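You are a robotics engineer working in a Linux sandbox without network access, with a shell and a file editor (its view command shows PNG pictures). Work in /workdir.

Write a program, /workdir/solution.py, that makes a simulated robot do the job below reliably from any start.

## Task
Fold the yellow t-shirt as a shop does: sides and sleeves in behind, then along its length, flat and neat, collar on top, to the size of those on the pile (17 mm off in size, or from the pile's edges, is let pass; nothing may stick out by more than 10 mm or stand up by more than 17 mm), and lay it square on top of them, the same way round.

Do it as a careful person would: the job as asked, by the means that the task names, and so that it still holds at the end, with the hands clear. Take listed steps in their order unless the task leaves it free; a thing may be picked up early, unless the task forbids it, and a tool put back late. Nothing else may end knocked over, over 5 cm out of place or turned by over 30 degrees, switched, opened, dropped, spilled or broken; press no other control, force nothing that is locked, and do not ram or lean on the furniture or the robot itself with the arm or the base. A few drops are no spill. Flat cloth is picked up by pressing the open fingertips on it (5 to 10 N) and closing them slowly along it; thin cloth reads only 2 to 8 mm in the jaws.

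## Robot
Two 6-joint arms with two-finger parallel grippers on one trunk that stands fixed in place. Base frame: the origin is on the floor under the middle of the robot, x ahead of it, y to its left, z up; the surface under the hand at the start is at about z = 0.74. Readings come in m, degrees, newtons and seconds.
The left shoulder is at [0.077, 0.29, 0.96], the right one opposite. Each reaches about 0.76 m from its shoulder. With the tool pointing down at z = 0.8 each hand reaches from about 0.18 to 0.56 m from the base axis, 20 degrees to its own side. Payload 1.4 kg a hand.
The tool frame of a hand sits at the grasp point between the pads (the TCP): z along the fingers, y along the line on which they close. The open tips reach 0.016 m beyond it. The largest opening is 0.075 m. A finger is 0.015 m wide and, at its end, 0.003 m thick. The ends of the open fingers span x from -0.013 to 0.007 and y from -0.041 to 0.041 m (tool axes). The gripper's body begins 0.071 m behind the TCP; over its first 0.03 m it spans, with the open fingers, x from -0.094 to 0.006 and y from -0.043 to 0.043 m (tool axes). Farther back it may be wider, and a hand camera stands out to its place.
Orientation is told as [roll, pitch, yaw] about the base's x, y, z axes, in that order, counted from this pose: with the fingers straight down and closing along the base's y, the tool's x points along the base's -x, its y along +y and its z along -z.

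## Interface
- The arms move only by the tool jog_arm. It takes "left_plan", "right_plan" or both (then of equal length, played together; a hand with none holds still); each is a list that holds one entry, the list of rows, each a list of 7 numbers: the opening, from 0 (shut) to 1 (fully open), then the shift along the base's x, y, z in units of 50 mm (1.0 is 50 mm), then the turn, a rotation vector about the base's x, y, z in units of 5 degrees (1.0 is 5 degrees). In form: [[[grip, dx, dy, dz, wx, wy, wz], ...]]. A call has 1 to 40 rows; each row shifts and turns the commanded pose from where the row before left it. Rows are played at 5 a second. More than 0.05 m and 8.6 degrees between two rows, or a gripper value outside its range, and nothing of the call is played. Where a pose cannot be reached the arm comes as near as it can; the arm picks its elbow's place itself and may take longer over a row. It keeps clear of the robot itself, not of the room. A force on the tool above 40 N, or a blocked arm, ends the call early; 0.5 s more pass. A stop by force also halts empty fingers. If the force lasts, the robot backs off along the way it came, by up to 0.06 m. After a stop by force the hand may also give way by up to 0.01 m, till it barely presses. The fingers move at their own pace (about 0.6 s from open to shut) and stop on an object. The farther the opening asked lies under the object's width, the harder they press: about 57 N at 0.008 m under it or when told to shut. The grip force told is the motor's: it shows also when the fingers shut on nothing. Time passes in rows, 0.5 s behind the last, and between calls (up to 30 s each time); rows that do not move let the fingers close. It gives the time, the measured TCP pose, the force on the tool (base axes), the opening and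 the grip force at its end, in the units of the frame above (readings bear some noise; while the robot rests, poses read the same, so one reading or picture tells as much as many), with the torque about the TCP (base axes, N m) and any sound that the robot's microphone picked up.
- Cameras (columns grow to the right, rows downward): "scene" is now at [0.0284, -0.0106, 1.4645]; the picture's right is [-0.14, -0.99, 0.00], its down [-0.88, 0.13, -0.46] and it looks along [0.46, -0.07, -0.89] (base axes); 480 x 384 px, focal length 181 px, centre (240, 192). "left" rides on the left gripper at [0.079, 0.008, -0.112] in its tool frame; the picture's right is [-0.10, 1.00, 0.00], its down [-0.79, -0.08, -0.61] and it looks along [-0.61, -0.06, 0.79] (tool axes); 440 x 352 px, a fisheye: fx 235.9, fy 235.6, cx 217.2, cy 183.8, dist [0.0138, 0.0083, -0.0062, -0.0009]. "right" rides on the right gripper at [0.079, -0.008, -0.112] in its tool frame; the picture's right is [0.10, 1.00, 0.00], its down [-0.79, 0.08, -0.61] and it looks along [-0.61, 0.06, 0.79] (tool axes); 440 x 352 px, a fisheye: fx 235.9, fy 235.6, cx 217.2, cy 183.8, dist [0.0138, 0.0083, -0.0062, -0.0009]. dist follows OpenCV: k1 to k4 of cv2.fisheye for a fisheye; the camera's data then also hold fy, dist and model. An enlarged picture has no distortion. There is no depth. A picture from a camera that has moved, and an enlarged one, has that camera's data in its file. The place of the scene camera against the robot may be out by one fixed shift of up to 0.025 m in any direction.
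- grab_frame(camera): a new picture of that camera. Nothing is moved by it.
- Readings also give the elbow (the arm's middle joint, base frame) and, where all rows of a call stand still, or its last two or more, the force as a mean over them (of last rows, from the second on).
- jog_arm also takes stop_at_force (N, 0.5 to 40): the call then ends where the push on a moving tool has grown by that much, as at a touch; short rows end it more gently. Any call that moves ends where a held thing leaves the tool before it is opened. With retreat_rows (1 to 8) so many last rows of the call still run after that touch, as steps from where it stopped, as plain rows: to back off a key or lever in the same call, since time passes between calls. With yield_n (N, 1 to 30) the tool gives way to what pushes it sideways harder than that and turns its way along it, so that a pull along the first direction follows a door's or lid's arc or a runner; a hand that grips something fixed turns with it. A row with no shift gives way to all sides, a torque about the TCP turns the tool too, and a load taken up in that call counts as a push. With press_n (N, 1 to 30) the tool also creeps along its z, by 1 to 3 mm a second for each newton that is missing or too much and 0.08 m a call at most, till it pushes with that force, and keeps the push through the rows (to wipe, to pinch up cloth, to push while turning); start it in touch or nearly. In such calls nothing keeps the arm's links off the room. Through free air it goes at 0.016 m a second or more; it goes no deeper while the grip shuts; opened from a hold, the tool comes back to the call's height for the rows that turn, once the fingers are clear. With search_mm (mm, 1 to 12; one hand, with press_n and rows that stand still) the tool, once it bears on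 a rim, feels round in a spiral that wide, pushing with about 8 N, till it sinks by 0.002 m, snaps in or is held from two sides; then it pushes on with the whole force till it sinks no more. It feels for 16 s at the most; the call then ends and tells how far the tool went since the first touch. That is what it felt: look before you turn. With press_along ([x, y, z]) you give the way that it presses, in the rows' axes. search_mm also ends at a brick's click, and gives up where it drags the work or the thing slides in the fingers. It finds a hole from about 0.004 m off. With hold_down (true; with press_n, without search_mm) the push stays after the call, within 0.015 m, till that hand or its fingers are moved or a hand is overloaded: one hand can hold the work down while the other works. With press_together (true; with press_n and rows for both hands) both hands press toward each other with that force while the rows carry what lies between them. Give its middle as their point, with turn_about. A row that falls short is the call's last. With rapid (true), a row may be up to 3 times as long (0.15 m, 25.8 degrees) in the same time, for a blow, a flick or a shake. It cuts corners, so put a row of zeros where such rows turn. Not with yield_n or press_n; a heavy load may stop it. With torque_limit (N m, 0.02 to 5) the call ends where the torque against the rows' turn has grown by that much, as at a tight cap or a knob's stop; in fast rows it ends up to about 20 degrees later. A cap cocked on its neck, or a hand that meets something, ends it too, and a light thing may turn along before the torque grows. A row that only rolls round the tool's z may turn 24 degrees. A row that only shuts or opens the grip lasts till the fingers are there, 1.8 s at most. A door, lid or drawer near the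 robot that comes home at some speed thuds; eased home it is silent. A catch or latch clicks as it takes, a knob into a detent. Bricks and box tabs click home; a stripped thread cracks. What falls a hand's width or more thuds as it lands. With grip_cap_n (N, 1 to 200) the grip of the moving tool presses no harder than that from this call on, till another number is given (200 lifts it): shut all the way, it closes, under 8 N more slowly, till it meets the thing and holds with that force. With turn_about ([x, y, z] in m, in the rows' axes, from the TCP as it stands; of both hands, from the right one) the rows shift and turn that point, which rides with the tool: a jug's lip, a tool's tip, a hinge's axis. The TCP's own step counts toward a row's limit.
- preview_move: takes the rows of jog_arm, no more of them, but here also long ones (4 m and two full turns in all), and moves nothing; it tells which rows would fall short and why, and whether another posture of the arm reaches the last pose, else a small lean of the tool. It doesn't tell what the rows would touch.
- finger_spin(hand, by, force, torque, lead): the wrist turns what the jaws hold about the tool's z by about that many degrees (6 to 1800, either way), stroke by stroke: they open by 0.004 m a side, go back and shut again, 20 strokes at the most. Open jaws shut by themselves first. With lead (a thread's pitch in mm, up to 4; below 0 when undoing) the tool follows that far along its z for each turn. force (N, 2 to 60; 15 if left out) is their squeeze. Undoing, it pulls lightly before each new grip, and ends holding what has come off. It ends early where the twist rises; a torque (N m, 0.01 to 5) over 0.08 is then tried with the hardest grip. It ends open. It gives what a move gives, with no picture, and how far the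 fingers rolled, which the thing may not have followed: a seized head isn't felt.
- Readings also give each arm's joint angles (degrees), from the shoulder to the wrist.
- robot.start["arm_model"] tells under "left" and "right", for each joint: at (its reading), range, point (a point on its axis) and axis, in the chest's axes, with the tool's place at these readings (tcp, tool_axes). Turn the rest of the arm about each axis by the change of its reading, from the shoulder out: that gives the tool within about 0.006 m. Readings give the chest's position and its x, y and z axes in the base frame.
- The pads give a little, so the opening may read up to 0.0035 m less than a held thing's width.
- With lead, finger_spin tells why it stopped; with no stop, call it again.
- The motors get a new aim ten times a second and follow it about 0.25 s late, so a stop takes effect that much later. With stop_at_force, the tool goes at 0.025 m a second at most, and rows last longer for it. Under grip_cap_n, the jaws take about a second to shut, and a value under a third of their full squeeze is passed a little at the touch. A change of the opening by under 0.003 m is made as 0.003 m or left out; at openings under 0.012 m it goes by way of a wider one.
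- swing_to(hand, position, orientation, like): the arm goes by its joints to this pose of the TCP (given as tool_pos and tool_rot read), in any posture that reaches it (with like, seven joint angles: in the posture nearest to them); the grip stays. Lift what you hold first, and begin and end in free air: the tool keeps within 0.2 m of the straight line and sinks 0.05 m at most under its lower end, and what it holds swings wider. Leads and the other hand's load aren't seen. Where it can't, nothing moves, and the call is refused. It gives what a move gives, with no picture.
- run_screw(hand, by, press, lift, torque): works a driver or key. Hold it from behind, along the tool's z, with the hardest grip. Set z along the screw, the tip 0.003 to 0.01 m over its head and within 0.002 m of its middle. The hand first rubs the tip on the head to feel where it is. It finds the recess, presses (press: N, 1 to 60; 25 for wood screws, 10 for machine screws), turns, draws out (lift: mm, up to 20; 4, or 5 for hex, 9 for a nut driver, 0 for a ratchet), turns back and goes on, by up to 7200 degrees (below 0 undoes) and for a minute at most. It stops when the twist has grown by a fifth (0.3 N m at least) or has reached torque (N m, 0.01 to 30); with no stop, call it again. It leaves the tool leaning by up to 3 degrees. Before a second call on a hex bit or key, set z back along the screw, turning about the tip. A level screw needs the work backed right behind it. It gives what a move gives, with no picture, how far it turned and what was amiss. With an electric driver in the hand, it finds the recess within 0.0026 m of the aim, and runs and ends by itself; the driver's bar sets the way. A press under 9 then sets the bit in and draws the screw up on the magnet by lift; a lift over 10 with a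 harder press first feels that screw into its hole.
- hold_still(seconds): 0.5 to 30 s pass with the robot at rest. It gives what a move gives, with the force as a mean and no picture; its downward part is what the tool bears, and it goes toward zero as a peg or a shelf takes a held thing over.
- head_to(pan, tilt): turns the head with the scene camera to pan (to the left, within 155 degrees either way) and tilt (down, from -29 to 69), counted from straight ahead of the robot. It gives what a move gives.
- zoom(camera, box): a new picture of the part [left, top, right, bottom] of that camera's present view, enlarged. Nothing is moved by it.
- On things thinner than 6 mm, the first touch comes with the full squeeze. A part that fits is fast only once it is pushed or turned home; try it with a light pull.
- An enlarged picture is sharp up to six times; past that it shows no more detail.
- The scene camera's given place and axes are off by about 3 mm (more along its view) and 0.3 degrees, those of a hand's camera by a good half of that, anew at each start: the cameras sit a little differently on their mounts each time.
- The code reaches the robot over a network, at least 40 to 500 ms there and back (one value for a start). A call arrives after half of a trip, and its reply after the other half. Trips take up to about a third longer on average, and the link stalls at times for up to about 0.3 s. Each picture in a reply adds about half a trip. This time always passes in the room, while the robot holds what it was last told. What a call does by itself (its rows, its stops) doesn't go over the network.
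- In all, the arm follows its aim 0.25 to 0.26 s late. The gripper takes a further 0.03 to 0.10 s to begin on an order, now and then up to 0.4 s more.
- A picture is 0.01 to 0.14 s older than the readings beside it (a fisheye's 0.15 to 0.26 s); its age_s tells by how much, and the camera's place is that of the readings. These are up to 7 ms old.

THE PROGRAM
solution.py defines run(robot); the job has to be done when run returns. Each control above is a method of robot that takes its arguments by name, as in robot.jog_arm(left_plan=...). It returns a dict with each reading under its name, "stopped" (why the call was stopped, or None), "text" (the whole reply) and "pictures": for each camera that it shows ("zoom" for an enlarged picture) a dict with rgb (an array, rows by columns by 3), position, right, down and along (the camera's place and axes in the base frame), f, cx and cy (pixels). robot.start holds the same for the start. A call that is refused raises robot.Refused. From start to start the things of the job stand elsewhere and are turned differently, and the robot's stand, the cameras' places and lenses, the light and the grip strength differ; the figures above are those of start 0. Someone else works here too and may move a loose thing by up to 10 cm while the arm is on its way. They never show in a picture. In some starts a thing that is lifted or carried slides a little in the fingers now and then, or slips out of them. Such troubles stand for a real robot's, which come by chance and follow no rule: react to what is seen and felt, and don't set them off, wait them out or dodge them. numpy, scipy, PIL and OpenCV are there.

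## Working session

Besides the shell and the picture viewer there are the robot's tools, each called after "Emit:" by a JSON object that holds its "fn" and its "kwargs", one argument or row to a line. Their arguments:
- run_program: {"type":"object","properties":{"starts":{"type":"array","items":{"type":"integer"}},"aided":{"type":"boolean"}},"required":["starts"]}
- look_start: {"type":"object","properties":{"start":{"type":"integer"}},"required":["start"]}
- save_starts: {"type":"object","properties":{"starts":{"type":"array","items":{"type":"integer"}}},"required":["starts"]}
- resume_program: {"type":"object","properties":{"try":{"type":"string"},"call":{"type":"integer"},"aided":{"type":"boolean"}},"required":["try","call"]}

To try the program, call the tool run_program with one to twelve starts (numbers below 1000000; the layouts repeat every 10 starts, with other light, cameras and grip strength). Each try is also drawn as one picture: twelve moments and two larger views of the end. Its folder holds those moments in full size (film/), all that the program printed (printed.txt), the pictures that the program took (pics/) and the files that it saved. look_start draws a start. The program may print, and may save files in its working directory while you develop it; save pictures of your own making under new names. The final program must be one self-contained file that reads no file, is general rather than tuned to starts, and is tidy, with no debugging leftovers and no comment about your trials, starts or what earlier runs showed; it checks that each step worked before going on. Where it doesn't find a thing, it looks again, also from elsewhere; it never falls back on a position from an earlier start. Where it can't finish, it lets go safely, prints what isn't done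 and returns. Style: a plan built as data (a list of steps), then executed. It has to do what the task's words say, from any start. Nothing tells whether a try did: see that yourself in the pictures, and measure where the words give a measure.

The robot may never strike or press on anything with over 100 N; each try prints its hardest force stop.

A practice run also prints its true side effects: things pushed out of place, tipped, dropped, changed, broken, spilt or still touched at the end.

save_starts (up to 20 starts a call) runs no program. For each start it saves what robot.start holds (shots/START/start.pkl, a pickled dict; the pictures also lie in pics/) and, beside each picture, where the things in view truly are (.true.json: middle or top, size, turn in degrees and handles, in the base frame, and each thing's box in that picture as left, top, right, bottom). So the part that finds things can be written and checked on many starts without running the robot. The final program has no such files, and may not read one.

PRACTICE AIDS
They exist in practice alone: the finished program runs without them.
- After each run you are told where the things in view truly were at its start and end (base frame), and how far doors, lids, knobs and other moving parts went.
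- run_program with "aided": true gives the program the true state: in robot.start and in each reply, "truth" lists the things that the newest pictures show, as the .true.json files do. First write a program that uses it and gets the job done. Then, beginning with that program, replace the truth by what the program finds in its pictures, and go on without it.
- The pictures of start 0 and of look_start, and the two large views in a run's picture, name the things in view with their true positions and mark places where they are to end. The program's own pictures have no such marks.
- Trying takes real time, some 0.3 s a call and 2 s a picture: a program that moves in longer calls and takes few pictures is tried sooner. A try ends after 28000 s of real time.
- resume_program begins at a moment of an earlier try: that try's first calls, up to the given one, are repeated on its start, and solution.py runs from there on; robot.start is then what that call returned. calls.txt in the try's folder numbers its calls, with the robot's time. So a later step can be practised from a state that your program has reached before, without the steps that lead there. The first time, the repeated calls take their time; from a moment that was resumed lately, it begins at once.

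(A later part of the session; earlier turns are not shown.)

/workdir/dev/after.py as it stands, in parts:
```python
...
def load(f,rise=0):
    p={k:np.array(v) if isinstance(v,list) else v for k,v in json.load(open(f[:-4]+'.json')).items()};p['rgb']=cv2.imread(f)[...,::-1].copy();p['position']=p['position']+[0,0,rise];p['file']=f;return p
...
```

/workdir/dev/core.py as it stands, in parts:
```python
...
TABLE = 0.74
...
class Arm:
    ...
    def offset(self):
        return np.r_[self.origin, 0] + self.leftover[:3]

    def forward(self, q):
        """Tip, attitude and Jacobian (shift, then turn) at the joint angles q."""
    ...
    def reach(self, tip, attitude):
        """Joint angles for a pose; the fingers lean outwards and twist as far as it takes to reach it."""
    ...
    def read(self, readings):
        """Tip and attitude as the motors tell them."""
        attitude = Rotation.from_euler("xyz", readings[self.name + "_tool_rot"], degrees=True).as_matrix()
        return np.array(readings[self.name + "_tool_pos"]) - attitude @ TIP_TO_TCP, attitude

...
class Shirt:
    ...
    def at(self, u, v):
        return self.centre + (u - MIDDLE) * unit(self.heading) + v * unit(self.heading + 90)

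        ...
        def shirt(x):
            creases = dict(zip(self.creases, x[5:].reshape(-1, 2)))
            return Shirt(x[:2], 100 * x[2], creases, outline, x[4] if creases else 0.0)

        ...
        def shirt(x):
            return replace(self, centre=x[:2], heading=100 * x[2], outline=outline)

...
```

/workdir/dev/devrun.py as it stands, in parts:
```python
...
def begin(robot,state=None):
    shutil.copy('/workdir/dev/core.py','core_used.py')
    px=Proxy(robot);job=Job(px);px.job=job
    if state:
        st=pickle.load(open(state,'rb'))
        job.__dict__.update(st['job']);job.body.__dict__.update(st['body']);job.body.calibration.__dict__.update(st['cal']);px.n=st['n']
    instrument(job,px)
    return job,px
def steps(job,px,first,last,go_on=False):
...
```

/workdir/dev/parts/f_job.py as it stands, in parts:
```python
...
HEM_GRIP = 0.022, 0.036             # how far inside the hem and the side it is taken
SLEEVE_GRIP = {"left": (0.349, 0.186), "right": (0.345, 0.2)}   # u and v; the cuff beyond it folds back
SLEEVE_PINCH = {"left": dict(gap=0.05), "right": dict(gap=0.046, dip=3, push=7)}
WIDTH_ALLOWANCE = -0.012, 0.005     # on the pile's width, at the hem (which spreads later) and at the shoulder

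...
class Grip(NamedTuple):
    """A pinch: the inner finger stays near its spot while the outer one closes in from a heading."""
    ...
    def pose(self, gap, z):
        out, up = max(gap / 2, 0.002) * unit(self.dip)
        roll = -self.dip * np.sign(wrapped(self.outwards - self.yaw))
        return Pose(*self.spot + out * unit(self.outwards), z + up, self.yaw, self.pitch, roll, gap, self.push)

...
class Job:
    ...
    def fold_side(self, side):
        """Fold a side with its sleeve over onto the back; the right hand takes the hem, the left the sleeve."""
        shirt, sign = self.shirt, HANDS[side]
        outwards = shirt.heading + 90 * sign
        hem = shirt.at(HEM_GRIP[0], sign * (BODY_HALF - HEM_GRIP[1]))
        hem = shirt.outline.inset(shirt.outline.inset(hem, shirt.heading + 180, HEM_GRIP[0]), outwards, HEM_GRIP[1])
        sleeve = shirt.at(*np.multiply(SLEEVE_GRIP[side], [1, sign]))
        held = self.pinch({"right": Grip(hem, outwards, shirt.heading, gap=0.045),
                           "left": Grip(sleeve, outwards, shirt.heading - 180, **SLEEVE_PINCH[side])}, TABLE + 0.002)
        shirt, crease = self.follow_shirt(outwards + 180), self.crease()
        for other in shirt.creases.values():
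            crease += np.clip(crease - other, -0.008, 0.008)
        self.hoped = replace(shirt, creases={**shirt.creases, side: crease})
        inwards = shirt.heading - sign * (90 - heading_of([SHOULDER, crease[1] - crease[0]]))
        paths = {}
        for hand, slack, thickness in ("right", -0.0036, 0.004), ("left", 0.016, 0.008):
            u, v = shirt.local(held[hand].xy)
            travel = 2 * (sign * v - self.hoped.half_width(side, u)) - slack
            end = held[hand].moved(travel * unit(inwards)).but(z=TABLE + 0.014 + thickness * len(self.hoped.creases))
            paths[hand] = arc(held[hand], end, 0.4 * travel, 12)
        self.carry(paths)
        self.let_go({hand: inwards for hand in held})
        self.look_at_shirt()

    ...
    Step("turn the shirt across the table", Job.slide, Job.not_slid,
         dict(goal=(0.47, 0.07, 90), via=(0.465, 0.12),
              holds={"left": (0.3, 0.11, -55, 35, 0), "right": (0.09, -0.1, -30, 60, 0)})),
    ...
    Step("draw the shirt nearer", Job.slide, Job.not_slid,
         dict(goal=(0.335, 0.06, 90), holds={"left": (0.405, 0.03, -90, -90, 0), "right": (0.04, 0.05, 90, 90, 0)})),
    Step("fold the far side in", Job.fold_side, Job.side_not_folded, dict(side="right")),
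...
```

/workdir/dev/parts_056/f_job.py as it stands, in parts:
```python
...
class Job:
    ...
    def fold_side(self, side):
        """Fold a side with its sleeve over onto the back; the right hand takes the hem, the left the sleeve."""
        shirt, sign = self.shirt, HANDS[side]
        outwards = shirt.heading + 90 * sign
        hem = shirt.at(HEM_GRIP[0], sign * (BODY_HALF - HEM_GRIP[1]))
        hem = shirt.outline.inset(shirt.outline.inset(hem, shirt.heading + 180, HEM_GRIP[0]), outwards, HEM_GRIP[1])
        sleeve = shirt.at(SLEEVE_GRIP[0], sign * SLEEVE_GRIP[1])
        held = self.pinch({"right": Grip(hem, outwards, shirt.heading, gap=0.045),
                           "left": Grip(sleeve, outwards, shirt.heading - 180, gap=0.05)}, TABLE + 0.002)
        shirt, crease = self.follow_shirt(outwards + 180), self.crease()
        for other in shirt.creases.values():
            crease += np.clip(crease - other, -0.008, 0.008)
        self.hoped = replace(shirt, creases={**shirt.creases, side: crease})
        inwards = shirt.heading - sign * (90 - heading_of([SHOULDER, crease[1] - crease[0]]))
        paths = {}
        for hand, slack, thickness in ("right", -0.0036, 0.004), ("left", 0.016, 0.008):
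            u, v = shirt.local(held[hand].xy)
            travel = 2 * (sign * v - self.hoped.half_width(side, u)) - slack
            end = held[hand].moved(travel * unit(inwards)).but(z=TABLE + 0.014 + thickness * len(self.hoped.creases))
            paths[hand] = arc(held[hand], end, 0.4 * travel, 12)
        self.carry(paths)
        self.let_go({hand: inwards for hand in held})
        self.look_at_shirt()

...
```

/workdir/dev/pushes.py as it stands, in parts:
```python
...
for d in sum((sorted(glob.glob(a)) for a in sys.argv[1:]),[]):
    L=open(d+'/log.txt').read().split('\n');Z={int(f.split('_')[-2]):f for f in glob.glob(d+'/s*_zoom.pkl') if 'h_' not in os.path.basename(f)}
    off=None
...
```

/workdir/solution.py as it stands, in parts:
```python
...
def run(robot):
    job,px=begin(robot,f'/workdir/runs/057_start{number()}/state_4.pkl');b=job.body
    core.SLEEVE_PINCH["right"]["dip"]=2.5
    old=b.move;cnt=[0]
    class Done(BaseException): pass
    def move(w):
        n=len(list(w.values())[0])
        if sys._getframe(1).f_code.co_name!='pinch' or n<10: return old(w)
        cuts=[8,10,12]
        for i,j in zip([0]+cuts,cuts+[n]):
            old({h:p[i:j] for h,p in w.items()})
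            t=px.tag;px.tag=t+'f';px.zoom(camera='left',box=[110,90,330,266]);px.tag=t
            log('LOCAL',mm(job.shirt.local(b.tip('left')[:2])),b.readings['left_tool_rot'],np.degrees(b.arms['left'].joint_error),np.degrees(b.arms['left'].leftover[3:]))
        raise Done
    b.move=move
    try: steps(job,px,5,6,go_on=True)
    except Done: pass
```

View /workdir/dev/m.png

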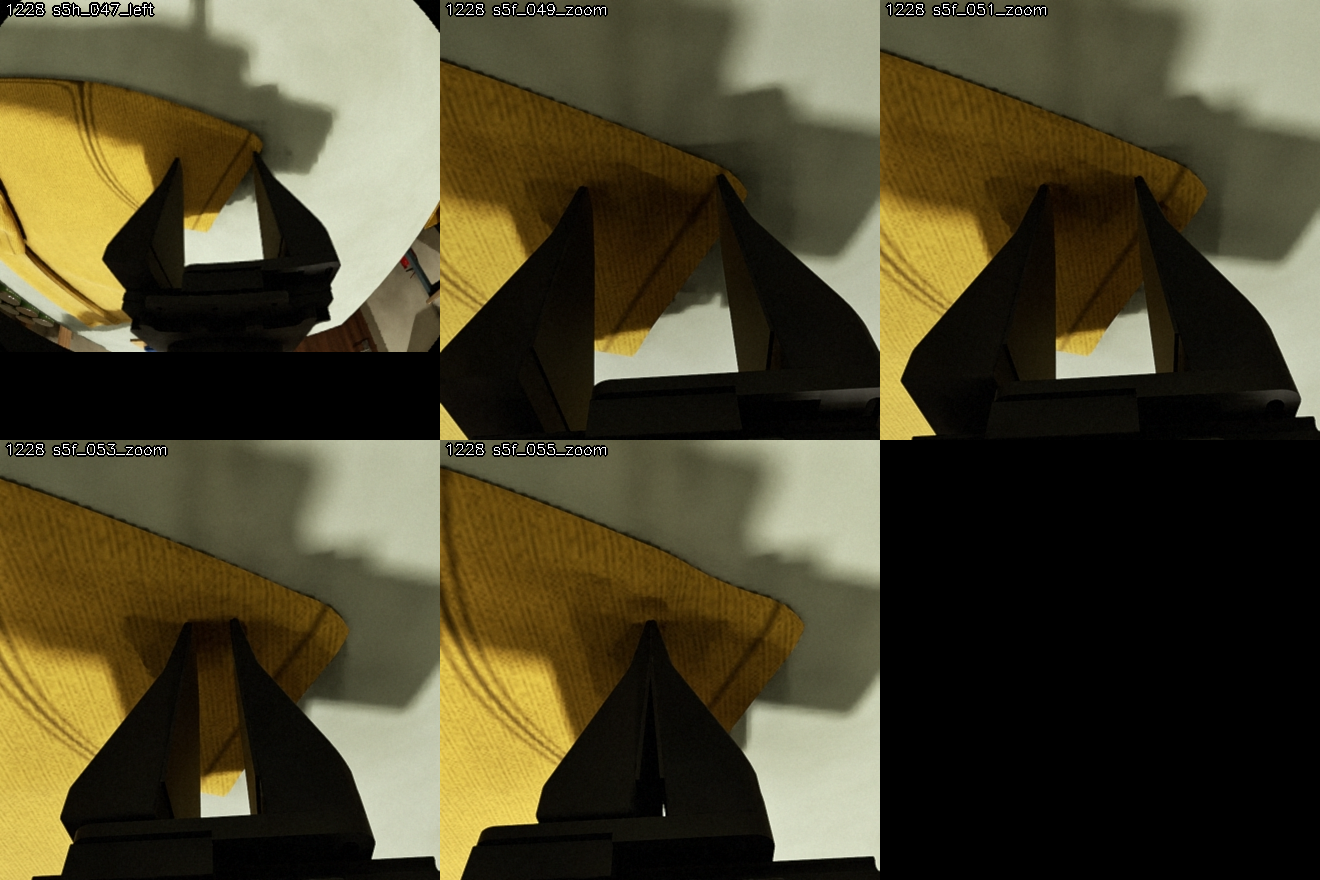

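```bash
cd /workdir; cat > dev/farlean.py <<'E'
import sys;sys.path.insert(0,'/workdir/dev')
from after import *
np.set_printoptions(precision=1)
for d in sorted(sum((glob.glob(a) for a in sys.argv[1:]),[])):
    if not os.path.exists(d+'/state_5.pkl'): continue
    s=pickle.load(open(d+'/state_4.pkl','rb'))['job']['shirt'];a=pickle.load(open(d+'/state_5.pkl','rb'))['body']['arms']['left']
    t=open(d+'/log.txt').read();t=t[t.index('## 5'):t.index('== state 5')]
    L=re.findall(r'pinch.* l p=.*err=\[(.*?)\].*op=(\S+)',t)
    new='057' in d
    out=[]
    for v,gap,dip,pitch in([(.2,.046,[2.5,5][int(d[-1])%2],0),(.2,.046,3,15),(.2,.046,3,25)] if new else [(.186,.05,0,0)]):
        g=Grip(s.at(.345,-v),s.heading-90,s.heading-180,gap,pitch=pitch,dip=dip);p=g.pose(gap,.742)
        q=a.reach(np.array(p[:3])-a.offset,p.attitude);R=a.forward(q)[1]
        out.append(np.degrees(np.arcsin(R[2,1])))
    print(d[5:8],d[-4:],'shirt x from robot',round((s.at(.345,0)-a.offset[:2])[0]*1e3),'outer finger up deg',np.array(out),'q',np.degrees(q),'err',np.degrees(a.joint_error[1:4]),L[0])
E
python dev/farlean.py 'runs/05[567]*'
```

```text
055 1180 shirt x from robot 350 outer finger up deg [0.3] q [-17.8  74.5 -53.4 -21.5   0.  -71.5] err [-0.5  0.1 -0.6] ('10.1 -2.9  3.3', '3.3')
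055 1181 shirt x from robot 354 outer finger up deg [1.9] q [-18.9  74.5 -53.4 -23.1   0.2 -71.4] err [-0.7 -0.2  1. ] ('11.5 -1.1  6. ', '3.2')
055 1182 shirt x from robot 351 outer finger up deg [1.] q [-18.7  74.5 -53.4 -22.1   0.1 -71.6] err [-0.9 -0.7 -0.9] ('13.9 -1.   8.4', '3.4')
055 1183 shirt x from robot 349 outer finger up deg [0.1] q [-17.7  74.6 -53.4 -21.3   0.  -71.5] err [ 0.1 -0.1  0.9] ('8.6 0.  1.8', '2.9')
055 1184 shirt x from robot 352 outer finger up deg [1.] q [-18.3  74.6 -53.4 -22.2   0.1 -72. ] err [-0.4  0.   0.9] ('10.2 -2.7  3.4', '3.1')
055 1185 shirt x from robot 349 outer finger up deg [0.6] q [-18.4  74.5 -53.4 -21.7   0.1 -71.2] err [-0.7 -0.2 -0.5] ('12.8 -3.4  4.6', '3.2')
055 1186 shirt x from robot 355 outer finger up deg [1.5] q [-17.7  74.5 -53.4 -22.7   0.1 -71.5] err [-0.4 -0.6 -1.5] ('13.2 -2.   5.2', '2.8')
055 1187 shirt x from robot 351 outer finger up deg [0.9] q [-18.2  74.4 -53.4 -21.9   0.1 -71.2] err [-0.3 -0.6 -1.9] ('11.6 -3.6  1. ', '4.3')
055 1188 shirt x from robot 352 outer finger up deg [1.6] q [-18.9  74.3 -53.4 -22.5   0.1 -71.5] err [-0.5 -0.5 -1.2] ('12.  -3.4  2.8', '2.0')
055 1189 shirt x from robot 351 outer finger up deg [0.5] q [-17.7  74.7 -53.4 -21.9   0.  -71.5] err [-0.1  0.   1.3] (' 9.3 -0.3  4.5', '3.7')
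055 1191 shirt x from robot 350 outer finger up deg [1.2] q [-19.5  74.5 -53.4 -22.4   0.1 -71.5] err [-0.8 -0.4  1.4] ('15.2 -2.   7.7', '3.2')
055 1196 shirt x from robot 357 outer finger up deg [2.1] q [-18.1  74.6 -53.4 -23.3   0.2 -72.3] err [-0.5 -0.7 -1.4] ('16.4 -2.9  7.7', '3.0')
056 1200 shirt x from robot 352 outer finger up deg [1.2] q [-18.4  74.6 -53.4 -22.4   0.1 -72.1] err [-0.7 -0.4  0.3] ('14.7 -3.7  7.5', '3.0')
056 1201 shirt x from robot 344 outer finger up deg [-0.] q [-18.9  74.1 -52.7 -21.4  -0.  -70.7] err [-0.4  0.2  0.4] (' 7.4 -2.5  1.4', '3.4')
056 1202 shirt x from robot 351 outer finger up deg [1.3] q [-19.1  74.5 -53.4 -22.4   0.1 -71.6] err [-0.6 -0.4 -1.4] ('11.6 -3.3  4.8', '3.4')
056 1203 shirt x from robot 352 outer finger up deg [1.1] q [-18.6  74.6 -53.4 -22.3   0.1 -72.3] err [-0.2 -0.3  0.9] ('10.7 -0.9  4.3', '2.9')
056 1204 shirt x from robot 347 outer finger up deg [0.] q [-17.5  73.6 -51.2 -22.4  -0.  -71.6] err [-0.2 -0.   0.7] (' 9.5 -1.4  3.2', '3.0')
056 1205 shirt x from robot 352 outer finger up deg [1.4] q [-18.8  74.4 -53.4 -22.5   0.1 -71.8] err [-0.6 -0.5 -0.6] ('12.9 -3.6  3.3', '2.9')
056 1206 shirt x from robot 355 outer finger up deg [2.2] q [-19.1  74.5 -53.4 -23.5   0.2 -71.5] err [-0.3 -0.7 -1.6] ('14.3 -2.2  5.5', '3.4')
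056 1207 shirt x from robot 350 outer finger up deg [0.9] q [-18.4  74.4 -53.4 -21.9   0.1 -71.3] err [-0.4 -0.5 -1.6] ('10.9 -3.9  1.3', '2.9')
056 1208 shirt x from robot 352 outer finger up deg [1.8] q [-19.3  74.3 -53.4 -22.8   0.2 -71.2] err [-0.6 -0.8 -0.9] ('12.6 -3.9  4.4', '0.0')
056 1209 shirt x from robot 345 outer finger up deg [-0.] q [-17.4  73.  -49.7 -23.3  -0.  -71.3] err [ 0.  -0.   1.4] ('10.2 -1.7  3.7', '3.4')
056 1211 shirt x from robot 345 outer finger up deg [0.] q [-18.4  73.4 -51.2 -22.1  -0.  -71.3] err [-0.3  0.   0.9] (' 7.3 -2.6  1. ', '3.0')
056 1219 shirt x from robot 348 outer finger up deg [0.] q [-18.1  74.7 -53.4 -21.4   0.  -71.8] err [0.1 0.3 1.3] (' 8.1 -0.8  1.9', '3.0')
057 1220 shirt x from robot 352 outer finger up deg [ 3.2 -0.5 -2.2] q [ -8.5  74.3 -53.4 -23.1 -25.2 -79.8] err [-0.4 -0.  -0.5] ('11.4 -2.8  2.2', '0.0')
057 1221 shirt x from robot 347 outer finger up deg [ 2.7 -1.  -2.8] q [ -9.9  74.2 -53.4 -22.8 -25.1 -78.9] err [-0.6 -0.2  1. ] ('10.6 -1.4  4.2', '1.5')
057 1222 shirt x from robot 350 outer finger up deg [ 3.2 -0.6 -2.3] q [ -9.4  74.1 -53.4 -23.  -25.2 -79.5] err [-0.6 -0.6 -1.1] ('10.6 -3.2  4.1', '0.0')
057 1223 shirt x from robot 351 outer finger up deg [ 3.4 -0.2 -1.9] q [ -9.6  74.3 -53.4 -23.5 -25.2 -79.6] err [-0.2 -0.4  0.9] ('10.6 -0.2  3.7', '4.3')
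057 1224 shirt x from robot 353 outer finger up deg [ 3.9  0.4 -1.1] q [ -9.9  74.3 -53.4 -23.8 -25.3 -80.7] err [-0.6 -0.1  1.2] ('12.7 -4.4  5.3', '0.0')
057 1225 shirt x from robot 349 outer finger up deg [ 2.7 -0.8 -2.5] q [ -9.4  74.2 -53.4 -22.7 -25.2 -79.7] err [-0.6 -0.4 -0.6] ('11.6  0.   4.4', '0.0')
057 1226 shirt x from robot 356 outer finger up deg [ 4.3  0.5 -1.2] q [ -9.1  74.2 -53.4 -24.2 -25.3 -79.5] err [-0.3 -0.7 -1.3] ('10.9 -2.5  3.7', '0.0')
057 1227 shirt x from robot 356 outer finger up deg [ 4.3  0.8 -0.8] q [ -9.3  74.2 -53.4 -24.3 -25.3 -79.8] err [-0.4 -0.8 -1.5] ('10.9 -5.4  3.6', '0.2')
057 1228 shirt x from robot 350 outer finger up deg [ 3.7  0.  -1.7] q [-10.5  74.1 -53.4 -23.5 -25.2 -79.6] err [-0.6 -0.9 -0.4] ('12.4 -0.6  5.9', '0.0')
057 1229 shirt x from robot 346 outer finger up deg [ 1.6 -2.  -3. ] q [ -8.5  72.7 -49.9 -24.4 -25.1 -79.2] err [-0.   0.   1.1] (' 9.  -1.4  1.7', '3.1')
057 1231 shirt x from robot 348 outer finger up deg [ 2.8 -0.8 -2.5] q [-10.   74.1 -53.4 -22.8 -25.2 -79.2] err [-0.3  0.2  0.6] (' 8.7 -0.8 -0.6', '0.0')
057 1236 shirt x from robot 357 outer finger up deg [ 4.5  1.  -0.6] q [ -9.1  74.3 -53.4 -24.4 -25.3 -80.3] err [-0.2 -0.6 -1.3] ('12.2 -3.9  3.1', '0.0')
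```

```bash
cd /workdir; python - <<'E'
f='dev/parts/f_job.py';s=open(f).read()
s=s.replace('''SLEEVE_GRIP = {"left": (0.349, 0.186), "right": (0.345, 0.2)}   # u and v; the cuff beyond it folds back
SLEEVE_PINCH = {"left": dict(gap=0.05), "right": dict(gap=0.046, dip=3, push=7)}
WIDTH_ALLOWANCE = -0.012, 0.005 ''','''SLEEVE_GRIP = 0.346, 0.197          # u and v; the cuff beyond that spot folds back
WIDTH_ALLOWANCE = -0.012, 0.002 ''')
s=s.replace('''sleeve = shirt.at(*np.multiply(SLEEVE_GRIP[side], [1, sign]))''','''sleeve = shirt.at(SLEEVE_GRIP[0], sign * SLEEVE_GRIP[1])''')
s=s.replace('''**SLEEVE_PINCH[side])}, TABLE + 0.002)''','''gap=0.047, dip=2)}, TABLE + 0.002)''')
s=s.replace('goal=(0.335, 0.06, 90)','goal=(0.314, 0.06, 90)')
open(f,'w').write(s)
E
python dev/dry.py '[4]' | sed -n '/fold the near/,/fold the shoulders/p' | head -30; python dev/dry.py 'range(10)' | tail -14 | head -7; for d in runs/057*; do sed -n '/^## 4/,/^== state 4/p' $d/log.txt | grep -E "shirt m" | cut -c1-120; done; grep -c "^## 2" runs/057*/log.txt | head -1;  for d in runs/05[567]*; do python - $d <<'E'
import sys,pickle;sys.path.insert(0,'/workdir/dev')
from core import *
d=sys.argv[1];o=[]
for k in 2,4,6:
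    st=pickle.load(open(d+f'/state_{k}.pkl','rb'));s=st['job']['shirt'];o+=[np.round(np.r_[(s.middle-st['cal']['origin'])*1e3,s.axis]) if 'origin' in st['cal'] else np.round(np.r_[(s.middle-st['body']['arms']['left'].origin)*1e3,s.axis])]
print(d[5:8],d[-4:],*o)
E
done
```

```text
fold the near side in 31
     hover        n= 18 lplate=33@15
     pinch        n= 16 lplate=32@3
     carry        n= 12 
     let_go       n=  8 
     park         n= 15 
draw the shirt nearer 48
     hover        n= 18 
     rub          n= 16 
     park         n= 16 
fold the far side in 60
     hover        n= 18 llean=-4@12
     pinch        n= 16 
     carry        n= 12 
     let_go       n=  8 
     park         n= 15 
turn the collar towards the robot 78
     hover        n= 21 lJ6=10@15
     rub          n= 26 lJ6=10@0 rtable=30@19 rlean=-37@19
     park         n= 18 rlean=-39@2
fold the shoulders over to the hem 94
fold the near side in : lplate=32#4
draw the shirt nearer : 
fold the far side in : llean=-4#4
turn the collar towards the robot : lJ6=10#4 rtable=30#4 rlean=-39#4
fold the shoulders over to the hem : lplate=24#4 ltable=18#4 rplate=24#4 rtable=22#4 llean=-21#4 rlean=-19#4
turn the shirt across the table : lJ4=12#0 rplate=27#5 llean=-30#0 rlean=-23#0
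smooth the shirt : rpile=35#1 llean=-15#4 rlean=-24#4
fold the near side in : lplate=32#0
draw the shirt nearer : 
fold the far side in : llean=-4#1
turn the collar towards the robot : lJ6=10#0 rtable=30#0 rlean=-39#0
fold the shoulders over to the hem : lplate=24#0 ltable=18#0 rplate=24#0 rpile=13#3 rtable=22#0 llean=-21#1 rlean=-19#4
   35 shirt m=[351.   52.7] h=90.7 ax=90.7 left=[84.3 81.8] W=250 L=449 res=0.9 out=3.6 in=-4.2 top 0.772
   37 shirt m=[340.8  55.5] h=90.1 ax=90.1 left=[80.3 94. ] W=254 L=451 res=1.0 out=3.1 in=-6.3 top 0.767
   43 shirt m=[337.   40.9] h=90.1 ax=90.1 left=[78.7 90.3] W=251 L=448 res=0.9 out=2.4 in=-4.6 top 0.767
   35 shirt m=[349.1  72.5] h=89.8 ax=89.8 left=[82.  84.4] W=250 L=449 res=0.9 out=3.7 in=-3.7 top 0.771
   37 shirt m=[365.4  59.9] h=88.5 ax=88.5 left=[82.  82.7] W=249 L=451 res=0.7 out=3.1 in=-3.4 top 0.772
   52 shirt m=[347.3  71.7] h=90.0 ax=90.0 left=[81.  87.3] W=251 L=448 res=0.7 out=2.7 in=-2.7 top 0.768
   35 shirt m=[337.   53.1] h=90.4 ax=90.4 left=[81.4 81.5] W=248 L=449 res=1.1 out=4.0 in=-4.9 top 0.765
   35 shirt m=[349.5  63.7] h=89.9 ax=89.9 left=[81.4 85.7] W=250 L=450 res=0.8 out=3.3 in=-3.8 top 0.77
   43 shirt m=[346.8  58.4] h=88.9 ax=88.9 left=[76.6 89. ] W=250 L=449 res=0.8 out=3.0 in=-2.8 top 0.767
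   43 shirt m=[347.7  52.1] h=91.3 ax=91.3 left=[81.6 80.9] W=248 L=449 res=1.1 out=3.8 in=-4.8 top 0.776
   37 shirt m=[355.5  53. ] h=89.8 ax=89.8 left=[79.5 85.9] W=249 L=450 res=0.7 out=2.6 in=-3.1 top 0.768
   35 shirt m=[350.4  48.4] h=89.6 ax=89.6 left=[80.7 87. ] W=251 L=448 res=1.1 out=4.0 in=-5.8 top 0.772
runs/057_start1220/log.txt:1
055 1180 [474.  73.  93.] [349.  62.  91.] [460.   9. 180.]
055 1181 [478.  81.  93.] [354.  56.  90.] [457.   3. 181.]
055 1182 [492.  60.  93.] [350.  58.  90.] [462.   5. 182.]
055 1183 [465.  85.  94.] [349.  64.  91.] [465.  10. 181.]
055 1184 [475.  85.  94.] [351.  62.  90.] [465.   9. 182.]
055 1185 [480.  58.  86.] [349.  58.  90.] [463.   6. 183.]
055 1186 [457.  78.  94.] [356.  62.  91.] [468.   4. 183.]
055 1187 [462.  74.  90.] [349.  59.  91.] [461.  10. 181.]
055 1188 [464.  85.  93.] [349.  57.  90.] [465.   5. 182.]
055 1189 [485.  74.  91.] [352.  63.  91.] [460.   6. 182.]
055 1191 [477.  70.  89.] [347.  54.  89.] [458.  -0. 181.]
055 1196 [478.  65.  95.] [354.  62.  90.] [465.   5. 181.]
056 1200 [467.  74.  94.] [352.  59.  90.] [458.   6. 181.]
056 1201 [471.  74.  89.] [343.  55.  90.] [460.   3. 182.]
056 1202 [480.  75.  91.] [348.  56.  89.] [458.   0. 183.]
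056 1203 [459.  75.  94.] [348.  61.  89.] [459.   6. 181.]
056 1204 [470.  78.  93.] [348.  65.  91.] [461.   6. 181.]
056 1205 [458.  45.  84.] [349.  57.  89.] [461.   6. 180.]
056 1206 [470.  64.  92.] [351.  55.  89.] [463.   3. 182.]
056 1207 [488.  73.  93.] [348.  59.  90.] [463.   2. 183.]
056 1208 [472.  76.  90.] [348.  54.  90.] [462.   4. 181.]
056 1209 [468.  82.  91.] [347.  65.  91.] [458.   8. 181.]
056 1211 [460.  77.  89.] [344.  59.  90.] [463.   2. 182.]
056 1219 [469.  80.  92.] [348.  63.  90.] [460.  11. 182.]
057 1220 [473.  80.  94.] [352.  62.  91.] [464.   7. 181.]
057 1221 [473.  78.  91.] [346.  54.  90.] [461.   4. 182.]
057 1222 [474.  73.  90.] [347.  58.  90.] [458.   1. 182.]
057 1223 [469.  54.  92.] [349.  58.  90.] [458.   7. 181.]
057 1224 [463.  60.  92.] [350.  57.  88.] [459.   3. 183.]
057 1225 [477.  43.  87.] [348.  59.  90.] [462.   9. 181.]
057 1226 [478.  78.  95.] [354.  59.  90.] [461.   5. 183.]
057 1227 [476.  66.  90.] [351.  58.  90.] [459.   7. 182.]
057 1228 [480.  59.  89.] [347.  54.  89.] [463.   6. 182.]
057 1229 [490.  79.  85.] [348.  63.  91.] [461.   8. 181.]
057 1231 [467.  78.  89.] [346.  55.  90.] [463.   4. 181.]
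057 1236 [461.  78.  94.] [352.  61.  90.] [460.   3. 182.]
```

```bash
cd /workdir; sed -i 's/goal=(0.47, 0.07, 90), via=(0.465, 0.12)/goal=(0.478, 0.07, 90), via=(0.47, 0.12)/' dev/parts/f_job.py; python dev/dry.py 'range(10)' | tail -14 | head -7; cat > solution.py <<'E'
import sys; sys.path.insert(0,'/workdir/dev')
from devrun import *
def run(robot):
    job,px=begin(robot)
    steps(job,px,0,14,go_on=True)
E
```

```text
turn the shirt across the table : lJ4=12#0 rplate=27#5 llean=-30#0 rlean=-24#1
smooth the shirt : rpile=33#1 llean=-17#4 rlean=-25#4
fold the near side in : 
draw the shirt nearer : 
fold the far side in : llean=-4#1
turn the collar towards the robot : lJ6=10#0 rtable=30#0 rlean=-39#0
fold the shoulders over to the hem : lplate=24#0 ltable=18#0 rplate=24#0 rpile=13#3 rtable=22#0 llean=-21#1 rlean=-19#4
```

Emit:
{"fn": "run_program", "kwargs": {
  "starts": [1240,1241,1242,1243,1244,1245,1246,1247,1248,1249,1252,1258],
  "aided": true
}}

```text
start 1240: the program ran to its end; ended at 241 s after 127 calls; force stops 0; side effects: none; picture: runs/059_start1240/film.png
truly, at the start (base frame, m): yellow t-shirt middle [0.549, -0.022, 0.742], its own corners (two of the hem, then the upper outer ends) [[0.32, -0.191, 0.742], [0.316, 0.142, 0.742], [0.661, 0.232, 0.743], [0.667, -0.273, 0.743]], the middle of its top edge [0.752, -0.019, 0.742], 100% lying open; folded green t-shirt middle [0.484, -0.418, 0.78], turned -74.0 degrees; folded blue t-shirt middle [0.493, -0.406, 0.759], turned -76.0 degrees; linen board middle [0.488, -0.412, 0.744], turned -75.0 degrees
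truly, at the end (base frame, m): yellow t-shirt middle [0.464, -0.428, 0.803], its own corners (two of the hem, then the upper outer ends) [[0.543, -0.371, 0.801], [0.553, -0.407, 0.8], [0.504, -0.399, 0.803], [0.489, -0.444, 0.8]], the middle of its top edge [0.566, -0.389, 0.792], 26% lying open; folded green t-shirt middle [0.47, -0.423, 0.78], turned -71.0 degrees; folded blue t-shirt middle [0.485, -0.412, 0.759], turned -73.0 degrees; linen board middle [0.481, -0.416, 0.744], turned -72.0 degrees

start 1241: the program ran to its end; ended at 261 s after 143 calls; force stops 0; side effects: none; picture: runs/059_start1241/film.png
truly, at the start (base frame, m): yellow t-shirt middle [0.525, 0.045, 0.742], its own corners (two of the hem, then the upper outer ends) [[0.255, -0.048, 0.742], [0.35, 0.271, 0.742], [0.707, 0.255, 0.743], [0.563, -0.229, 0.743]], the middle of its top edge [0.719, -0.012, 0.742], 100% lying open; folded green t-shirt middle [0.436, -0.368, 0.78], turned -77.0 degrees; folded blue t-shirt middle [0.447, -0.356, 0.759], turned -79.0 degrees; linen board middle [0.44, -0.363, 0.744], turned -78.0 degrees
truly, at the end (base frame, m): yellow t-shirt middle [0.437, -0.373, 0.802], its own corners (two of the hem, then the upper outer ends) [[0.527, -0.331, 0.8], [0.536, -0.395, 0.8], [0.461, -0.347, 0.802], [0.471, -0.388, 0.804]], the middle of its top edge [0.541, -0.356, 0.799], 26% lying open; folded green t-shirt middle [0.44, -0.371, 0.78], turned -80.0 degrees; folded blue t-shirt middle [0.454, -0.358, 0.759], turned -82.0 degrees; linen board middle [0.449, -0.37, 0.744], turned -80.0 degrees

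start 1242: the program ran to its end; ended at 270 s after 127 calls; force stops 0; side effects: none; picture: runs/059_start1242/film.png
truly, at the start (base frame, m): yellow t-shirt middle [0.525, 0.061, 0.742], its own corners (two of the hem, then the upper outer ends) [[0.25, -0.014, 0.742], [0.366, 0.298, 0.742], [0.721, 0.257, 0.743], [0.544, -0.216, 0.743]], the middle of its top edge [0.715, -0.01, 0.742], 100% lying open; folded green t-shirt middle [0.503, -0.437, 0.78], turned -70.0 degrees; folded blue t-shirt middle [0.511, -0.427, 0.759], turned -73.0 degrees; linen board middle [0.506, -0.431, 0.744], turned -71.0 degrees
truly, at the end (base frame, m): yellow t-shirt middle [0.483, -0.451, 0.802], its own corners (two of the hem, then the upper outer ends) [[0.551, -0.394, 0.801], [0.568, -0.431, 0.803], [0.505, -0.423, 0.803], [0.522, -0.433, 0.795]], the middle of its top edge [0.587, -0.411, 0.792], 27% lying open; folded green t-shirt middle [0.486, -0.447, 0.78], turned -66.0 degrees; folded blue t-shirt middle [0.503, -0.437, 0.759], turned -69.0 degrees; linen board middle [0.499, -0.436, 0.744], turned -67.0 degrees

start 1243: the program ran to its end; ended at 289 s after 127 calls; force stops 0; side effects: none; picture: runs/059_start1243/film.png
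truly, at the start (base frame, m): yellow t-shirt middle [0.497, 0.124, 0.742], its own corners (two of the hem, then the upper outer ends) [[0.274, -0.055, 0.742], [0.257, 0.278, 0.742], [0.599, 0.381, 0.743], [0.625, -0.123, 0.743]], the middle of its top edge [0.7, 0.134, 0.742], 100% lying open; folded green t-shirt middle [0.451, -0.359, 0.78], turned -102.0 degrees; folded blue t-shirt middle [0.46, -0.36, 0.759], turned -105.0 degrees; linen board middle [0.457, -0.355, 0.744], turned -104.0 degrees
truly, at the end (base frame, m): yellow t-shirt middle [0.451, -0.357, 0.802], its own corners (two of the hem, then the upper outer ends) [[0.536, -0.365, 0.8], [0.529, -0.387, 0.803], [0.494, -0.366, 0.806], [0.489, -0.387, 0.801]], the middle of its top edge [0.555, -0.385, 0.786], 27% lying open; folded green t-shirt middle [0.442, -0.354, 0.78], turned -103.0 degrees; folded blue t-shirt middle [0.464, -0.358, 0.759], turned -105.0 degrees; linen board middle [0.465, -0.354, 0.744], turned -103.0 degrees

start 1244: the program ran to its end; ended at 266 s after 127 calls; force stops 0; side effects: none; picture: runs/059_start1244/film.png
truly, at the start (base frame, m): yellow t-shirt middle [0.497, 0.01, 0.742], its own corners (two of the hem, then the upper outer ends) [[0.29, -0.186, 0.742], [0.245, 0.144, 0.742], [0.577, 0.275, 0.743], [0.645, -0.225, 0.743]], the middle of its top edge [0.698, 0.037, 0.742], 100% lying open; folded green t-shirt middle [0.469, -0.4, 0.78], turned -98.0 degrees; folded blue t-shirt middle [0.479, -0.404, 0.759], turned -100.0 degrees; linen board middle [0.475, -0.396, 0.744], turned -99.0 degrees
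truly, at the end (base frame, m): yellow t-shirt middle [0.464, -0.393, 0.802], its own corners (two of the hem, then the upper outer ends) [[0.56, -0.393, 0.8], [0.553, -0.422, 0.8], [0.499, -0.399, 0.806], [0.515, -0.39, 0.798]], the middle of its top edge [0.565, -0.418, 0.795], 26% lying open; folded green t-shirt middle [0.466, -0.393, 0.78], turned -100.0 degrees; folded blue t-shirt middle [0.482, -0.397, 0.759], turned -103.0 degrees; linen board middle [0.479, -0.391, 0.744], turned -101.0 degrees

start 1245: the program ran to its end; ended at 273 s after 143 calls; force stops 0; side effects: none; picture: runs/059_start1245/film.png
truly, at the start (base frame, m): yellow t-shirt middle [0.465, 0.05, 0.742], its own corners (two of the hem, then the upper outer ends) [[0.186, -0.008, 0.742], [0.32, 0.296, 0.742], [0.671, 0.235, 0.743], [0.468, -0.227, 0.743]], the middle of its top edge [0.65, -0.031, 0.742], 100% lying open; folded green t-shirt middle [0.433, -0.383, 0.78], turned -89.0 degrees; folded blue t-shirt middle [0.443, -0.379, 0.759], turned -91.0 degrees; linen board middle [0.438, -0.378, 0.744], turned -90.0 degrees
truly, at the end (base frame, m): yellow t-shirt middle [0.416, -0.375, 0.803], its own corners (two of the hem, then the upper outer ends) [[0.513, -0.348, 0.801], [0.511, -0.384, 0.805], [0.448, -0.355, 0.802], [0.43, -0.387, 0.797]], the middle of its top edge [0.523, -0.364, 0.799], 26% lying open; folded green t-shirt middle [0.414, -0.373, 0.78], turned -87.0 degrees; folded blue t-shirt middle [0.434, -0.367, 0.759], turned -89.0 degrees; linen board middle [0.43, -0.368, 0.744], turned -88.0 degrees

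start 1246: the program ran to its end; ended at 259 s after 138 calls; force stops 0; side effects: none; picture: runs/059_start1246/film.png
truly, at the start (base frame, m): yellow t-shirt middle [0.473, 0.041, 0.742], its own corners (two of the hem, then the upper outer ends) [[0.267, -0.157, 0.742], [0.22, 0.173, 0.742], [0.551, 0.307, 0.743], [0.622, -0.193, 0.743]], the middle of its top edge [0.674, 0.069, 0.742], 100% lying open; folded green t-shirt middle [0.513, -0.392, 0.78], turned -93.0 degrees; folded blue t-shirt middle [0.523, -0.392, 0.759], turned -96.0 degrees; linen board middle [0.518, -0.388, 0.744], turned -94.0 degrees
truly, at the end (base frame, m): yellow t-shirt middle [0.494, -0.379, 0.802], its own corners (two of the hem, then the upper outer ends) [[0.588, -0.367, 0.801], [0.585, -0.398, 0.801], [0.539, -0.361, 0.803], [0.522, -0.407, 0.8]], the middle of its top edge [0.601, -0.386, 0.792], 25% lying open; folded green t-shirt middle [0.506, -0.376, 0.78], turned -94.0 degrees; folded blue t-shirt middle [0.518, -0.379, 0.759], turned -97.0 degrees; linen board middle [0.514, -0.373, 0.744], turned -96.0 degrees

start 1247: the program ran to its end; ended at 357 s after 160 calls; force stops 0; side effects: none; picture: runs/059_start1247/film.png
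truly, at the start (base frame, m): yellow t-shirt middle [0.481, 0.055, 0.742], its own corners (two of the hem, then the upper outer ends) [[0.239, -0.095, 0.742], [0.262, 0.237, 0.742], [0.613, 0.298, 0.743], [0.578, -0.205, 0.743]], the middle of its top edge [0.683, 0.04, 0.742], 100% lying open; folded green t-shirt middle [0.473, -0.44, 0.78], turned -120.0 degrees; folded blue t-shirt middle [0.482, -0.436, 0.759], turned -122.0 degrees; linen board middle [0.48, -0.438, 0.744], turned -121.0 degrees
truly, at the end (base frame, m): yellow t-shirt middle [0.459, -0.429, 0.803], its own corners (two of the hem, then the upper outer ends) [[0.549, -0.465, 0.801], [0.532, -0.489, 0.805], [0.509, -0.416, 0.807], [0.469, -0.421, 0.803]], the middle of its top edge [0.548, -0.483, 0.801], 27% lying open; folded green t-shirt middle [0.465, -0.43, 0.78], turned -119.0 degrees; folded blue t-shirt middle [0.476, -0.429, 0.759], turned -122.0 degrees; linen board middle [0.474, -0.432, 0.744], turned -121.0 degrees

start 1248: the program ran to its end; ended at 287 s after 135 calls; force stops 0; side effects: none; picture: runs/059_start1248/film.png
truly, at the start (base frame, m): yellow t-shirt middle [0.513, 0.041, 0.742], its own corners (two of the hem, then the upper outer ends) [[0.239, -0.039, 0.742], [0.35, 0.275, 0.742], [0.705, 0.24, 0.743], [0.537, -0.235, 0.743]], the middle of its top edge [0.704, -0.027, 0.742], 100% lying open; folded green t-shirt middle [0.412, -0.434, 0.78], turned -89.0 degrees; folded blue t-shirt middle [0.422, -0.43, 0.759], turned -92.0 degrees; linen board middle [0.417, -0.429, 0.744], turned -91.0 degrees
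truly, at the end (base frame, m): yellow t-shirt middle [0.403, -0.439, 0.802], its own corners (two of the hem, then the upper outer ends) [[0.499, -0.412, 0.801], [0.497, -0.448, 0.8], [0.454, -0.418, 0.803], [0.417, -0.437, 0.795]], the middle of its top edge [0.508, -0.436, 0.796], 26% lying open; folded green t-shirt middle [0.407, -0.437, 0.78], turned -92.0 degrees; folded blue t-shirt middle [0.427, -0.437, 0.759], turned -95.0 degrees; linen board middle [0.425, -0.434, 0.744], turned -93.0 degrees

start 1249: the program ran to its end; ended at 315 s after 152 calls; force stops 0; side effects: none; picture: runs/059_start1249/film.png
truly, at the start (base frame, m): yellow t-shirt middle [0.549, 0.052, 0.742], its own corners (two of the hem, then the upper outer ends) [[0.401, -0.193, 0.742], [0.27, 0.113, 0.742], [0.555, 0.329, 0.743], [0.753, -0.135, 0.743]], the middle of its top edge [0.735, 0.132, 0.742], 100% lying open; folded green t-shirt middle [0.514, -0.449, 0.78], turned -63.0 degrees; folded blue t-shirt middle [0.52, -0.444, 0.759], turned -65.0 degrees
truly, at the end (base frame, m): yellow t-shirt middle [0.518, -0.443, 0.802], its own corners (two of the hem, then the upper outer ends) [[0.593, -0.397, 0.801], [0.607, -0.434, 0.801], [0.558, -0.436, 0.804], [0.549, -0.412, 0.799]], the middle of its top edge [0.62, -0.408, 0.784], 28% lying open; folded green t-shirt middle [0.508, -0.445, 0.78], turned -67.0 degrees; folded blue t-shirt middle [0.526, -0.433, 0.759], turned -70.0 degrees; linen board middle [0.527, -0.438, 0.744], turned -68.0 degrees

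start 1252: the program ran to its end; ended at 279 s after 135 calls; force stops 0; side effects: none; picture: runs/059_start1252/film.png
truly, at the start (base frame, m): yellow t-shirt middle [0.525, 0.061, 0.742], its own corners (two of the hem, then the upper outer ends) [[0.25, -0.014, 0.742], [0.366, 0.298, 0.742], [0.721, 0.257, 0.743], [0.544, -0.216, 0.743]], the middle of its top edge [0.715, -0.01, 0.742], 100% lying open; folded green t-shirt middle [0.503, -0.437, 0.78], turned -70.0 degrees; folded blue t-shirt middle [0.511, -0.427, 0.759], turned -73.0 degrees; linen board middle [0.506, -0.431, 0.744], turned -71.0 degrees
truly, at the end (base frame, m): yellow t-shirt middle [0.489, -0.441, 0.802], its own corners (two of the hem, then the upper outer ends) [[0.562, -0.41, 0.8], [0.575, -0.433, 0.8], [0.508, -0.4, 0.803], [0.515, -0.443, 0.795]], the middle of its top edge [0.591, -0.39, 0.792], 28% lying open; folded green t-shirt middle [0.495, -0.435, 0.78], turned -69.0 degrees; folded blue t-shirt middle [0.507, -0.424, 0.759], turned -72.0 degrees; linen board middle [0.503, -0.427, 0.744], turned -70.0 degrees

start 1258: the program ran to its end; ended at 261 s after 135 calls; force stops 0; side effects: none; picture: runs/059_start1258/film.png
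truly, at the start (base frame, m): yellow t-shirt middle [0.513, 0.041, 0.742], its own corners (two of the hem, then the upper outer ends) [[0.239, -0.039, 0.742], [0.35, 0.275, 0.742], [0.705, 0.24, 0.743], [0.537, -0.235, 0.743]], the middle of its top edge [0.704, -0.027, 0.742], 100% lying open; folded green t-shirt middle [0.412, -0.434, 0.78], turned -89.0 degrees; folded blue t-shirt middle [0.422, -0.43, 0.759], turned -92.0 degrees; linen board middle [0.417, -0.429, 0.744], turned -91.0 degrees
truly, at the end (base frame, m): yellow t-shirt middle [0.407, -0.44, 0.802], its own corners (two of the hem, then the upper outer ends) [[0.507, -0.431, 0.801], [0.497, -0.467, 0.8], [0.437, -0.424, 0.804], [0.414, -0.456, 0.798]], the middle of its top edge [0.514, -0.439, 0.8], 26% lying open; folded green t-shirt middle [0.414, -0.438, 0.78], turned -95.0 degrees; folded blue t-shirt middle [0.429, -0.439, 0.759], turned -97.0 degrees; linen board middle [0.425, -0.434, 0.744], turned -96.0 degrees
```

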